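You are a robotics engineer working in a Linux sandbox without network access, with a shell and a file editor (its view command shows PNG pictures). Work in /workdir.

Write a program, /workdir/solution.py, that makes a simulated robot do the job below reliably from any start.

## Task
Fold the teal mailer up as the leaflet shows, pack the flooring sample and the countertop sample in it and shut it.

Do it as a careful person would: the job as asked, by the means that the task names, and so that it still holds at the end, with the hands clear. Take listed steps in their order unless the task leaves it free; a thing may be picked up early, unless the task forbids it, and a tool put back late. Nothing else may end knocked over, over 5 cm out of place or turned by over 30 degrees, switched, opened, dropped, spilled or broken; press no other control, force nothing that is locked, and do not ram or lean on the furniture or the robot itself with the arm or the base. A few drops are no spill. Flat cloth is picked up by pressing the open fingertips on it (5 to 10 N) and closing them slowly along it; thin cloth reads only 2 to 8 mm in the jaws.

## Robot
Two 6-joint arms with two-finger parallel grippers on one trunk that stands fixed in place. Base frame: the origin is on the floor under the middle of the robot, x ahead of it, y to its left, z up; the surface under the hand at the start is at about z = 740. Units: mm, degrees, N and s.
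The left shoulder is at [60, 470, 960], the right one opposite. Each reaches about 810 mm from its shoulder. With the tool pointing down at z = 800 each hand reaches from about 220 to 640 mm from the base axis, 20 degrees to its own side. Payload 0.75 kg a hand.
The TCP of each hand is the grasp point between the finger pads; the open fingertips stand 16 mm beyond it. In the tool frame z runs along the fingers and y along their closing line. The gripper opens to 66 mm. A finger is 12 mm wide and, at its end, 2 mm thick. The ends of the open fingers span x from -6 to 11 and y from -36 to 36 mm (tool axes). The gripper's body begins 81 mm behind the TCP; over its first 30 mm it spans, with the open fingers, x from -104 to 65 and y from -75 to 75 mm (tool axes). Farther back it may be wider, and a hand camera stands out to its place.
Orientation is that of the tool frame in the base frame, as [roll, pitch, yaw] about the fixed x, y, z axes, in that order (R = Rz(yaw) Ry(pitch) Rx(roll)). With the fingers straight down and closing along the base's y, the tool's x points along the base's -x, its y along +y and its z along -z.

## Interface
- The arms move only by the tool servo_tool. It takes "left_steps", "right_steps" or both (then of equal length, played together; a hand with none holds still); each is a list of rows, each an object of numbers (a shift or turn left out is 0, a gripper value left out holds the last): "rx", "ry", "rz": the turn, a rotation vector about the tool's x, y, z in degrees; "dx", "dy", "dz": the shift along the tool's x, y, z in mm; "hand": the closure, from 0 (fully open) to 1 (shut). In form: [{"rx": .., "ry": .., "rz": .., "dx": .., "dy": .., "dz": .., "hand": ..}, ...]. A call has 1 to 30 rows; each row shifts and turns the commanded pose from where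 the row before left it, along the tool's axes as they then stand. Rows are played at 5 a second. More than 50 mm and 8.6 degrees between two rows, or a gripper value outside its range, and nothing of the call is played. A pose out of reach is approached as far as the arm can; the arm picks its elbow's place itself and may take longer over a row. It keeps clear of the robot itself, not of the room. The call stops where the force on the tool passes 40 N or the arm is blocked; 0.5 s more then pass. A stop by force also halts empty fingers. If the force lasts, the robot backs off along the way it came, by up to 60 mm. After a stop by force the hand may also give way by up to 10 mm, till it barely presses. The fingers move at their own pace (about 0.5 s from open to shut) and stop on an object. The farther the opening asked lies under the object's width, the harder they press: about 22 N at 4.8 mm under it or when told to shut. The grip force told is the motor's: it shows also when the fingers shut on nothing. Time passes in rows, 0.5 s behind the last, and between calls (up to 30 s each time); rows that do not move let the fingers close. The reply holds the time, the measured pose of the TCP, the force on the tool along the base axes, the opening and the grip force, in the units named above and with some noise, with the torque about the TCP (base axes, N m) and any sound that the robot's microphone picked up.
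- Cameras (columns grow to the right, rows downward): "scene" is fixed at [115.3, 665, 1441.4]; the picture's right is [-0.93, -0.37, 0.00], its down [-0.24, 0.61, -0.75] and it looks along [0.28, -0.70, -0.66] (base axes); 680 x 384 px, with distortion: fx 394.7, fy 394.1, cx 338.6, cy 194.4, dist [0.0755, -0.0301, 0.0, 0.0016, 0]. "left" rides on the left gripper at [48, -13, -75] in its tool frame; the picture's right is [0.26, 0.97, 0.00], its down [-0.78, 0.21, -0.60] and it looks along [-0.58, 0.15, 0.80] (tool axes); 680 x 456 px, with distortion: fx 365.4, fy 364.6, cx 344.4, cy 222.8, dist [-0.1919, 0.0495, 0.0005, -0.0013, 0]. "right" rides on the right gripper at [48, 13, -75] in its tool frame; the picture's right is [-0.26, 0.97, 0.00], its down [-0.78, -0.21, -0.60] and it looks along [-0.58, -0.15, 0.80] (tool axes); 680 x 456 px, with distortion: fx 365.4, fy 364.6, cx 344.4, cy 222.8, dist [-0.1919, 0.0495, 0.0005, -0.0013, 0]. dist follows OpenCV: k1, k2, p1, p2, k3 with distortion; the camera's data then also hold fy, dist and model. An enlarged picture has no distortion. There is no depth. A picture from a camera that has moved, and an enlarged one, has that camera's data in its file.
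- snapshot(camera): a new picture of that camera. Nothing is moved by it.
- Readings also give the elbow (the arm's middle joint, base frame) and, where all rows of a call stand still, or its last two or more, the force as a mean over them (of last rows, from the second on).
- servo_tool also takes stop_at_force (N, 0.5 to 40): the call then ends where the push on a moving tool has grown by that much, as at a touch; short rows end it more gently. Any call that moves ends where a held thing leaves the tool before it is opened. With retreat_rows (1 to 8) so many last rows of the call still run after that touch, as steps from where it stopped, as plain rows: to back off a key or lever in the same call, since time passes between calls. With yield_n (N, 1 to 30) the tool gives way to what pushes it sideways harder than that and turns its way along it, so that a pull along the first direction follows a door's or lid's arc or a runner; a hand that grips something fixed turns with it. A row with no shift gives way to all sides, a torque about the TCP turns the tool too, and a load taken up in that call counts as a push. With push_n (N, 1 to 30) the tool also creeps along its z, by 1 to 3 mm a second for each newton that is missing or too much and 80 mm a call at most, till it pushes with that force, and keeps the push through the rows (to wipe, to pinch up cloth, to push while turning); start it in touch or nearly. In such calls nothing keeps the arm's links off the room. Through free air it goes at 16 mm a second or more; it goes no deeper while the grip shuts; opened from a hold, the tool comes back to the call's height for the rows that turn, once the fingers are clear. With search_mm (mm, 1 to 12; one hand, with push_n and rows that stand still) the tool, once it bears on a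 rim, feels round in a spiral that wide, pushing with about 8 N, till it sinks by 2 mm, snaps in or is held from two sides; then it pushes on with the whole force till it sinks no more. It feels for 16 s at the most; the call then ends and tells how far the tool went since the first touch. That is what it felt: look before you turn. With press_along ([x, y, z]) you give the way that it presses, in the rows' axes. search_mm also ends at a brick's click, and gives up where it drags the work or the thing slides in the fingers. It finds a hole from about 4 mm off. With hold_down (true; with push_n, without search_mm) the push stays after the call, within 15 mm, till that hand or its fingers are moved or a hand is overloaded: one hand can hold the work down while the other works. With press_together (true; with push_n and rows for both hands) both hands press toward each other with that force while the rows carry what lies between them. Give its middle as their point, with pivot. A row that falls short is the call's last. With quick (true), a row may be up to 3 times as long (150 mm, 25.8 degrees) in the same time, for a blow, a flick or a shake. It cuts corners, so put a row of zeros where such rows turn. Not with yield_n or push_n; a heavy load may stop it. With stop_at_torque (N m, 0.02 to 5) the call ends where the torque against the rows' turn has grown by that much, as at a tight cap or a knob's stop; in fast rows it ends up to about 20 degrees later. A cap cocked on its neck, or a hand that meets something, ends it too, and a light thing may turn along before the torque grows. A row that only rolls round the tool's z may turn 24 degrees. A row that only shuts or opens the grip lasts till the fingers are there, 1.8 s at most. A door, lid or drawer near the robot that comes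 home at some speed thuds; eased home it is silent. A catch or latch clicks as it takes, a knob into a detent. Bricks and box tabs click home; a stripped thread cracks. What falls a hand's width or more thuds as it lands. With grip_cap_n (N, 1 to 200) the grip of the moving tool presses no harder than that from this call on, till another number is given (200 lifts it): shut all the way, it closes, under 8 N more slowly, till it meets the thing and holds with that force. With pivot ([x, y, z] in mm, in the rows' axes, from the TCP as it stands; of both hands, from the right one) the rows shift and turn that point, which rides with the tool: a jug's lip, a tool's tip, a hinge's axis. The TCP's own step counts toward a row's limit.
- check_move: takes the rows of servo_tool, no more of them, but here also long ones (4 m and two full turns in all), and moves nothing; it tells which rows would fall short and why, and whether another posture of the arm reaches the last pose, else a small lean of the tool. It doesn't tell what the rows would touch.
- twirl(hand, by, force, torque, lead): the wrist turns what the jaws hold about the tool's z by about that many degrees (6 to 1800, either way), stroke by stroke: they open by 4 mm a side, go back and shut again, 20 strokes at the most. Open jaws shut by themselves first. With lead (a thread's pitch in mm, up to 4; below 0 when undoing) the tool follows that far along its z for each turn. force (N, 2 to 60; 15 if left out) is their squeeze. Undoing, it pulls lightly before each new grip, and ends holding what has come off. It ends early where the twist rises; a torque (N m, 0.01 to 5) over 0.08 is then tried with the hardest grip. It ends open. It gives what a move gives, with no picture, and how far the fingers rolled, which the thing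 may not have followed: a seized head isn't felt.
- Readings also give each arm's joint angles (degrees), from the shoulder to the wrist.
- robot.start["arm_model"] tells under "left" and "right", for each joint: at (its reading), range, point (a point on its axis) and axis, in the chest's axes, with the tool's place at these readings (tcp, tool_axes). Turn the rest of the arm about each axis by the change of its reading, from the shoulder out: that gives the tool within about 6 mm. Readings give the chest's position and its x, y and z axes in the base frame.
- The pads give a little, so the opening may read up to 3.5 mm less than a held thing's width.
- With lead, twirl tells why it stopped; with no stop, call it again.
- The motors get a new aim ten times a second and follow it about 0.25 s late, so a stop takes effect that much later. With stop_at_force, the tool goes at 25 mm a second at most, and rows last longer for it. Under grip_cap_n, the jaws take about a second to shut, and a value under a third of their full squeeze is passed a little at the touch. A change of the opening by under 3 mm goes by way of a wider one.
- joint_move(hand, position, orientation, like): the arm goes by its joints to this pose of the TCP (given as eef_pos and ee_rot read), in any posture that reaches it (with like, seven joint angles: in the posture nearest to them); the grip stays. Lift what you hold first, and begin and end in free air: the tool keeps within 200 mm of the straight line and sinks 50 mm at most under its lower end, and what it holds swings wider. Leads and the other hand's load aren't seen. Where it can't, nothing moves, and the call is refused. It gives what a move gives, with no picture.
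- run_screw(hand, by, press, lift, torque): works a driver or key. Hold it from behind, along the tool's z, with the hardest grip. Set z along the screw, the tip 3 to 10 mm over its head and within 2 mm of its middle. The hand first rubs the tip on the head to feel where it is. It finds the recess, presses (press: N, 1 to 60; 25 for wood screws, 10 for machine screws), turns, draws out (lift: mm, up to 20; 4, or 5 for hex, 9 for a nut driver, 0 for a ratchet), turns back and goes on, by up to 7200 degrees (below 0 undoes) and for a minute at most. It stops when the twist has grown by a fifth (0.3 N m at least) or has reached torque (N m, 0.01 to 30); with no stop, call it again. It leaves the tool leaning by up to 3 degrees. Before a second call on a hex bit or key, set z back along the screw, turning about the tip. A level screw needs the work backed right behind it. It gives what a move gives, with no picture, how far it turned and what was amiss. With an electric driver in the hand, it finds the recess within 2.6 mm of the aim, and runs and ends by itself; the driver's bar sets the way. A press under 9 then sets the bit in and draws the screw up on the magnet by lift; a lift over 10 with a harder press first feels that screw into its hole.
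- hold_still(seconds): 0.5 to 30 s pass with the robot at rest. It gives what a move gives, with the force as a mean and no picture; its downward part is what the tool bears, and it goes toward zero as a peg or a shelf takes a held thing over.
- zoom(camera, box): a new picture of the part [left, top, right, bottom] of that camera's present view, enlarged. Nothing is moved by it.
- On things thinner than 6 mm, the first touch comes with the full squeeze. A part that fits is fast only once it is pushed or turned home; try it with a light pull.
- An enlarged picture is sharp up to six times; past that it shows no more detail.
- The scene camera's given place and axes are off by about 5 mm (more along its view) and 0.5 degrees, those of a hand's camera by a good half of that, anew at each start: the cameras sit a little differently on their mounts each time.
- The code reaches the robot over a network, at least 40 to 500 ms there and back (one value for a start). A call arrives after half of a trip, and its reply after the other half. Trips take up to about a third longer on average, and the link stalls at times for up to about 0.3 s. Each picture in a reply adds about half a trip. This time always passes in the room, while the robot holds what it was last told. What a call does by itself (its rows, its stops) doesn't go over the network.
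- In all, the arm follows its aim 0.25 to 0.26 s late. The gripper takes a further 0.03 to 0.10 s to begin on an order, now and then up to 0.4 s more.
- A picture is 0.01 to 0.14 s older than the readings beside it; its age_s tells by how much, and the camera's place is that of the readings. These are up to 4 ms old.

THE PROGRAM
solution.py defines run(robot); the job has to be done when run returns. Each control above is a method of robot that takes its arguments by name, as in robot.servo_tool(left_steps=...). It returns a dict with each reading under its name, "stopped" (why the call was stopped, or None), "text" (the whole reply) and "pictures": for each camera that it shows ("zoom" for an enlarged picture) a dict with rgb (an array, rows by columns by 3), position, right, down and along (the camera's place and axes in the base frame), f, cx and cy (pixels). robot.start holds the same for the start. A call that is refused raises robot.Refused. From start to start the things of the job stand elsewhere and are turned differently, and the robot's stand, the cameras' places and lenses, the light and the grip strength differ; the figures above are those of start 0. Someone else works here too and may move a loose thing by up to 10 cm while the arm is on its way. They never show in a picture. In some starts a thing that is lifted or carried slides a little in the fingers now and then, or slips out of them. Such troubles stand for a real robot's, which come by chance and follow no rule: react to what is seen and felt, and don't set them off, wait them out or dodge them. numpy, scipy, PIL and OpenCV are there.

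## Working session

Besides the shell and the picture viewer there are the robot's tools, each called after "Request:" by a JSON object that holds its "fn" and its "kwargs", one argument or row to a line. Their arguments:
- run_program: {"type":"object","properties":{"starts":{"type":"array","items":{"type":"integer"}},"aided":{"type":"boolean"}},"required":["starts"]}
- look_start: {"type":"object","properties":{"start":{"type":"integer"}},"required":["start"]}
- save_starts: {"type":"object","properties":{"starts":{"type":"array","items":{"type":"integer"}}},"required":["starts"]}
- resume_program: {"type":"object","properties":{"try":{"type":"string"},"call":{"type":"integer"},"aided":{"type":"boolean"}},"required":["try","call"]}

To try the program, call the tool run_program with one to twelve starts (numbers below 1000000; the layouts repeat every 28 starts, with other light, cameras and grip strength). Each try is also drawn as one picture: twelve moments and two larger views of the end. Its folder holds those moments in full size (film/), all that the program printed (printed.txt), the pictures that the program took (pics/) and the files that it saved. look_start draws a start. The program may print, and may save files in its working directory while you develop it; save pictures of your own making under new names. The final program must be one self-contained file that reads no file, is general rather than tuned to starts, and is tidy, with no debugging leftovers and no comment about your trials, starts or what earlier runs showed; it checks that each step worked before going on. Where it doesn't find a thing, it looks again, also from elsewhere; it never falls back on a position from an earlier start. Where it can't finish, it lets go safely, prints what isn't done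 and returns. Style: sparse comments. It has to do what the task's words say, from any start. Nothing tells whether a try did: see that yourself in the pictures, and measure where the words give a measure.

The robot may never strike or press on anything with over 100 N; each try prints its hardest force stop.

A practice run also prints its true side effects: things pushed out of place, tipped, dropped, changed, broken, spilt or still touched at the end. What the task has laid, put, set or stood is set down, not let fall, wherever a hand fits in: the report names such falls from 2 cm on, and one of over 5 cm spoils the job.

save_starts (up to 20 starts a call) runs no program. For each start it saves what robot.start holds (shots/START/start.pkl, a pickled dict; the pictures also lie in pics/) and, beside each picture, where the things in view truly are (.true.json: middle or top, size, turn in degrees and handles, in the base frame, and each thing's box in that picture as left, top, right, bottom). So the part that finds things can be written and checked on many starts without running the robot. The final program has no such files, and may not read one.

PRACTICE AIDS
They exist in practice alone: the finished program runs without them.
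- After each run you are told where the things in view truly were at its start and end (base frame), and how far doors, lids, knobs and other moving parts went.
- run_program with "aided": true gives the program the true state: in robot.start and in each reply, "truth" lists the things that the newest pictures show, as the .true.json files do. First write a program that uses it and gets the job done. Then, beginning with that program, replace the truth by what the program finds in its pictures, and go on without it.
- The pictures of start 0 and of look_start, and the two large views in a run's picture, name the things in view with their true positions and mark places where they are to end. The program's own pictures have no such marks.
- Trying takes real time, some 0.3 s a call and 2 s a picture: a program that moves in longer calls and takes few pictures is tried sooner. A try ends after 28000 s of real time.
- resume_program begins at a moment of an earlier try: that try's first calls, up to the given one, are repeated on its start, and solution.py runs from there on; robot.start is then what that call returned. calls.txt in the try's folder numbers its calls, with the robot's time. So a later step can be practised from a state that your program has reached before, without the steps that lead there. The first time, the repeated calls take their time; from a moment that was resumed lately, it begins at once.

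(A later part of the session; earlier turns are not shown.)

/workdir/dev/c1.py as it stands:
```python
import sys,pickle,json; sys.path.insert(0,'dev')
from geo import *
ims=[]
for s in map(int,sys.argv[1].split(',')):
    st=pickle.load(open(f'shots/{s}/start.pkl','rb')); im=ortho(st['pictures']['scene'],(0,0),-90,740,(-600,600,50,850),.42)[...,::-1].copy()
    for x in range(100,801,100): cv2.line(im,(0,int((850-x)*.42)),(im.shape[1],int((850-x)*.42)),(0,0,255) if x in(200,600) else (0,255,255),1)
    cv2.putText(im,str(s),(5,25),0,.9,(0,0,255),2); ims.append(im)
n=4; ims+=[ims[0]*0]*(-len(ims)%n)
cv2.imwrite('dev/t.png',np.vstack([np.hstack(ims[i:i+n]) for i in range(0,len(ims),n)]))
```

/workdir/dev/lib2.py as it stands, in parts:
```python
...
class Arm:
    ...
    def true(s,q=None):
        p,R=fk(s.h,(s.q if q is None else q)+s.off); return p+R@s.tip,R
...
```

Request:
{"fn": "resume_program", "kwargs": {
  "try": "074_start4",
  "call": 300,
  "aided": true
}}

```text
start 4: the program ran to its end; ended at 808 s after 23 calls; force stops 0; side effects: none; picture: runs/076_start4/film.png
truly, at the start (base frame, mm): teal mailer middle [339.0, 38.0, 741.0], turned -89.0 degrees; flooring sample middle [428.0, -337.0, 748.0], turned 99.0 degrees; teal mailer inside top [343.0, 38.0, 743.0], turned -89.0 degrees; countertop sample middle [332.0, 350.0, 748.0], turned 54.0 degrees; teal mailer left back ear middle [425.0, 155.0, 741.0], turned to 0.0 degrees (shut 90.0, open 0.0); teal mailer left wall top middle [337.0, 200.0, 741.0], turned to 0.0 degrees (shut 90.0, open 0.0); teal mailer left inner wall middle [336.0, 235.0, 741.0], turned to 0.0 degrees (shut 90.0, open 0.0); teal mailer left outer wall middle [337.0, 164.0, 741.0],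 turned to -0.0 degrees (shut 90.0, open 0.0); teal mailer left lid wing middle [514.0, 147.0, 741.0], turned to 0.0 degrees (shut 90.0, open 0.0); teal mailer right wall top middle [341.0, -124.0, 741.0], turned to 0.0 degrees (shut 90.0, open 0.0); teal mailer back wall middle [428.0, 40.0, 741.0], turned to -0.0 degrees (shut 90.0, open 0.0); teal mailer right outer wall middle [341.0, -88.0, 741.0], turned to -0.0 degrees (shut 90.0, open 0.0); teal mailer right inner wall middle [342.0, -159.0, 741.0], turned to 0.0 degrees (shut 90.0, open 0.0); teal mailer left front ear middle [250.0, 152.0, 741.0], turned to -0.0 degrees (shut 90.0, open 0.0); teal mailer lid middle [515.0, 41.0, 741.0], turned to -0.0 degrees (shut 90.0, open 0.0); teal mailer right front ear middle [253.0, -78.0, 741.0], turned to -0.0 degrees (shut 90.0, open 0.0)
truly, at the end (base frame, mm): teal mailer middle [346.0, -4.0, 741.0], turned -92.0 degrees; flooring sample middle [344.0, -4.0, 751.0], turned 89.0 degrees; teal mailer inside top [350.0, -5.0, 743.0], turned -92.0 degrees; countertop sample middle [345.0, -3.0, 767.0], turned 88.0 degrees; teal mailer lid middle [354.0, -5.0, 804.0], turned to 97.6 degrees (shut 90.0, open 0.0); teal mailer left wall top middle [349.0, 86.0, 806.0], turned to 92.9 degrees (shut 90.0, open 0.0); teal mailer right wall top middle [344.0, -95.0, 806.0], turned to 93.5 degrees (shut 90.0, open 0.0); teal mailer tuck flap middle [296.0, -3.0, 773.0], turned to 81.3 degrees (shut 90.0, open 0.0); teal mailer front wall middle [288.0, -3.0, 774.0], turned to 87.4 degrees (shut 90.0, open 0.0); teal mailer left lid wing middle [357.0, 74.0, 780.0], turned to 97.8 degrees (shut 90.0, open 0.0); teal mailer back wall middle [406.0, -6.0, 774.0], turned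 to 84.8 degrees (shut 90.0, open 0.0); teal mailer right lid wing middle [353.0, -82.0, 780.0], turned to 100.6 degrees (shut 90.0, open 0.0); teal mailer left inner wall middle [349.0, 82.0, 774.0], turned to 86.5 degrees (shut 90.0, open 0.0); teal mailer left front ear middle [316.0, 87.0, 774.0], turned to 89.5 degrees (shut 90.0, open 0.0); teal mailer left outer wall middle [349.0, 89.0, 774.0], turned to 89.6 degrees (shut 90.0, open 0.0); teal mailer right inner wall middle [344.0, -91.0, 774.0], turned to 85.9 degrees (shut 90.0, open 0.0)
truly, parts that move: teal mailer left back ear turns from 90 (shut) to 0 (open) degrees: 0 at the start, 0 to 89.5 on the way, 89.5 at the end; teal mailer left wall top turns from 90 (shut) to 0 (open) degrees: 0 at the start, 0 to 92.9 on the way, 92.9 at the end; teal mailer left inner wall turns from 90 (shut) to 0 (open) degrees: 0 at the start, 0 to 86.5 on the way, 86.5 at the end; teal mailer left outer wall turns from 90 (shut) to 0 (open) degrees: -0 at the start, -0 to 89.6 on the way, 89.6 at the end; teal mailer left lid wing turns from 90 (shut) to 0 (open) degrees: 0 at the start, 0 to 97.9 on the way, 97.8 at the end; teal mailer right wall top turns from 90 (shut) to 0 (open) degrees: 0 at the start, 0 to 93.6 on the way, 93.5 at the end; teal mailer back wall turns from 90 (shut) to 0 (open) degrees: -0 at the start, -0 to 85.2 on the way, 84.8 at the end; teal mailer right outer wall turns from 90 (shut) to 0 (open) degrees: -0 at the start, -0 to 89.6 on the way, 89.6 at the end
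== shut from call 300
307 behind r tip (-0.3 116.6 194.5) e (-0.3 -0.9 3.6) F (11.5 -11.9 -3.7) M346,-2,741/-91/0 bw=85 l=-14 lbe=90 liw=86 llwg=98 lwt=93 rbe=90 riw=86 rlwg=101 row=90 rwt=94 tf=64
308 arc r tip (0.5 53.2 183.1) e (0.5 0.9 2.8) F (-11.0 10.1 0.0) M346,-2,741/-91/0 bw=85 l=13 lbe=90 liw=86 llwg=98 lwt=93 rbe=90 riw=86 rlwg=101 row=90 rwt=94 tf=66
309 arc r tip (-1.0 -7.0 138.4) e (-1.0 0.4 3.8) F (-9.9 6.6 0.8) M347,-2,741/-91/0 bw=85 fw=87 l=35 liw=86 llwg=98 low=90 lwt=93 rfe=90 riw=86 rlwg=101 rwt=94 tf=85
314 down r tip (-1.4 -5.8 118.7) e (-1.4 2.2 2.3) F (-1.7 2.0 6.8) M347,-2,741/-91/0 bw=85 fw=87 l=40 lbe=90 liw=86 llwg=98 low=90 lwt=93 riw=86 rlwg=101 rwt=94 tf=97
315 down r tip (-2.4 -7.8 103.9) e (-2.4 0.2 2.5) F (-1.2 0.1 7.6) M347,-2,741/-91/0 bw=85 fw=87 l=50 lbe=90 liw=86 llwg=98 low=90 lwt=93 riw=86 rlwg=101 rwt=94 tf=100
316 down r tip (-3.8 -6.5 93.7) e (-3.8 -0.5 5.2) F (0.0 -1.3 9.4) M347,-2,741/-91/0 bw=85 fw=87 l=58 lbe=90 liw=86 llwg=98 low=90 lwt=93 riw=86 rlwg=101 rwt=94 tf=104
317 down r tip (-4.4 -5.9 87.9) e (-4.4 -0.9 7.5) F (-1.7 -2.1 10.1) M347,-2,742/-91/0 bw=85 fw=87 l=64 lbe=90 liw=86 llwg=98 low=90 lwt=93 riw=86 rlwg=101 rwt=94 tf=107
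318 down r tip (-4.7 -8.4 82.1) e (-4.7 -0.4 7.7) F (-0.9 -1.1 11.2) M347,-2,742/-91/0 bw=85 fw=87 l=71 lbe=90 liw=86 llwg=98 low=90 lwt=93 riw=86 rlwg=101 rwt=94 tf=105
319 down r tip (-4.4 -10.9 80.0) e (-4.4 6.1 10.5) F (-12.0 8.0 4.1) M346,-2,741/-91/0 bw=85 fw=87 l=74 lbe=90 liw=86 llwg=98 low=90 lwt=93 riw=86 rlwg=101 rwt=94 tf=102
320 press r tip (-3.0 -11.3 79.5) e (-3.0 6.2 10.9) F (11.0 -7.4 15.8) M345,-3,743/-91/2 bw=85 fw=87 l=83 lbe=90 liw=86 llwg=98 low=90 lwt=93 riw=86 rlwg=101 rwt=94 tf=92
322 off r tip (0.3 -13.6 140.7) e (0.3 3.9 0.7) F (-0.1 -0.5 -5.0) M346,-4,741/-92/0 bw=85 fw=87 l=98 liw=86 llwg=98 low=90 lwt=93 rfe=90 riw=86 rlwg=101 rwt=94 tf=81
323 later r tip (0.3 -13.6 140.7) e (0.3 3.9 0.7) F (-0.1 -0.5 -5.0) M346,-4,741/-92/0 bw=85 fw=87 l=98 lbe=90 liw=86 llwg=98 low=90 lwt=93 riw=86 rlwg=101 rwt=94 tf=81
== end 323
real 52
```

```bash
cd /workdir; cat dev/a5.py; python3 - <<'E'
import json,glob,numpy as np,pickle
for n in range(28):
    T={}
    for f in glob.glob(f'shots/{n}/pics/*.true.json'):
        t=json.load(open(f)); t=t if isinstance(t,list) else t.get('things',t)
        for x in t: T[x['name']]=x
    m=T.get('teal mailer'); g=lambda k:(T[k]['centre'][:2],T[k]['yaw']) if k in T else None
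    print(n,g('teal mailer'),g('flooring sample'),g('countertop sample'),[k for k in T if 'mailer' not in k and 'sample' not in k])
E
python3 dev/c1.py 0,1,2,3,5,6,7,8,9,10,11,12
```

```text
from geo import *
D=pickle.load(open('dev/D4.pkl','rb'))
def campose(h,l,x,flex=True):
    pic=l[3]; q=np.array(l[4][h+'_joint angles'])[[0,1,3,4,5,6]]
    p0,R0,P,A=fk(h,q)
    g=np.array([0,0,-1.])
    masses=[(P[1]*.5+P[2]*.5,.8,1),(P[2]*.5+P[3]*.5,.75,2),(P[3]*.55+p0*.45,.9,4)]
    tau=np.array([sum(m*9.81e-3*A[j]@np.cross(c-P[j],g) for c,m,k in masses if j<=k) for j in range(6)])
    p1,R1,_,_=fk(h,q+x[:6]+x[12:18]*tau)
    C=np.c_[pic['right'],pic['down'],pic['along']]; u,_,vt=np.linalg.svd(C); C=u@vt
    o=dict(pic); o['position']=p1+R1@(R0.T@(pic['position']-p0)+x[6:9])+x[18:21]
    o['right'],o['down'],o['along']=(R1@Rot.from_rotvec(np.radians(x[9:12])).as_matrix()@R0.T@C).T
    return o,p1+x[18:21]-p0,tau
for h in ('left','right'):
  for name,sig in (('off',[3]*6+[3]*3+[.3]*3+[1e-4]*6+[1e-3]*3),('flex',[3]*6+[3]*3+[.3]*3+[1]*6+[1e-3]*3),('flex+base',[3]*6+[3]*3+[.3]*3+[1]*6+[3]*3)):
    ks=[k for k in D if k[0]==h]; sig=np.array(sig)
    def f(x,sep=False):
        r=[((proj(campose(h,D[k][0],x)[0],D[k][1])-D[k][2])*D[k][3]).sum(1) for k in ks]
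        return r if sep else np.r_[np.concatenate(r)*.3,x/sig]
    r=least_squares(f,np.zeros(21),loss='soft_l1',f_scale=1,x_scale=sig)
    print(h,name,r.x.round(2),[round(float(np.median(np.abs(a))),1) for a in f(r.x,True)])
    print('   ',[campose(h,D[k][0],r.x)[1] for k in ks])
0 ([348.0, -41.0], -113.0) ([344.0, -343.0], 141.0) ([401.0, 323.0], -73.0) []
1 ([296.0, 4.0], -89.0) ([421.0, -326.0], 71.0) ([317.0, 360.0], 180.0) []
2 ([341.0, -97.0], -91.0) ([419.0, -410.0], 38.0) ([379.0, 246.0], -151.0) []
3 ([310.0, -31.0], -95.0) ([430.0, -350.0], 126.0) ([243.0, 302.0], 23.0) []
4 ([339.0, 38.0], -89.0) ([428.0, -337.0], 99.0) ([332.0, 350.0], 54.0) []
5 ([279.0, 18.0], -74.0) ([258.0, -291.0], -12.0) ([266.0, 419.0], 51.0) []
6 ([307.0, 96.0], -101.0) ([481.0, -273.0], -179.0) ([512.0, 276.0], 131.0) []
7 ([266.0, 39.0], -65.0) ([365.0, -328.0], -120.0) ([334.0, 384.0], -114.0) []
8 ([297.0, -21.0], -98.0) ([379.0, -298.0], -175.0) ([347.0, 301.0], 83.0) []
9 ([338.0, 37.0], -122.0) ([397.0, -308.0], 5.0) ([482.0, 334.0], 132.0) []
10 ([366.0, -87.0], -110.0) ([309.0, -405.0], 111.0) ([348.0, 295.0], 149.0) []
11 ([340.0, 5.0], -114.0) ([353.0, -331.0], -22.0) ([436.0, 327.0], 149.0) []
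12 ([322.0, -44.0], -92.0) ([402.0, -410.0], -54.0) ([360.0, 273.0], 92.0) []
13 ([360.0, -5.0], -123.0) ([360.0, -343.0], 90.0) ([363.0, 391.0], 24.0) []
14 ([324.0, -26.0], -111.0) ([413.0, -332.0], -70.0) ([383.0, 283.0], -147.0) []
15 ([307.0, 1.0], -125.0) ([410.0, -291.0], -167.0) ([362.0, 267.0], 167.0) []
16 ([311.0, 49.0], -59.0) ([427.0, -345.0], 152.0) ([309.0, 287.0], 102.0) []
17 ([357.0, -156.0], -59.0) ([280.0, -412.0], 41.0) ([367.0, 248.0], -45.0) []
18 ([284.0, -19.0], -60.0) ([427.0, -374.0], 117.0) ([293.0, 401.0], 93.0) []
19 ([255.0, -82.0], -111.0) ([454.0, -344.0], 153.0) ([351.0, 316.0], 77.0) []
20 ([323.0, -119.0], -88.0) ([510.0, -439.0], -96.0) ([374.0, 225.0], -163.0) []
21 ([363.0, 26.0], -122.0) ([488.0, -333.0], -29.0) ([503.0, 323.0], 45.0) []
22 ([387.0, -100.0], -127.0) ([377.0, -360.0], -101.0) ([365.0, 251.0], 93.0) []
23 ([327.0, -26.0], -71.0) ([336.0, -321.0], -147.0) ([441.0, 322.0], -157.0) []
24 ([368.0, -34.0], -115.0) ([510.0, -342.0], -143.0) ([493.0, 309.0], -1.0) []
25 ([277.0, 22.0], -91.0) ([361.0, -307.0], 111.0) ([229.0, 374.0], 131.0) []
26 ([352.0, -38.0], -112.0) ([400.0, -388.0], 14.0) ([499.0, 331.0], -177.0) []
27 ([308.0, -41.0], -101.0) ([281.0, -379.0], -148.0) ([434.0, 256.0], 171.0) []
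```

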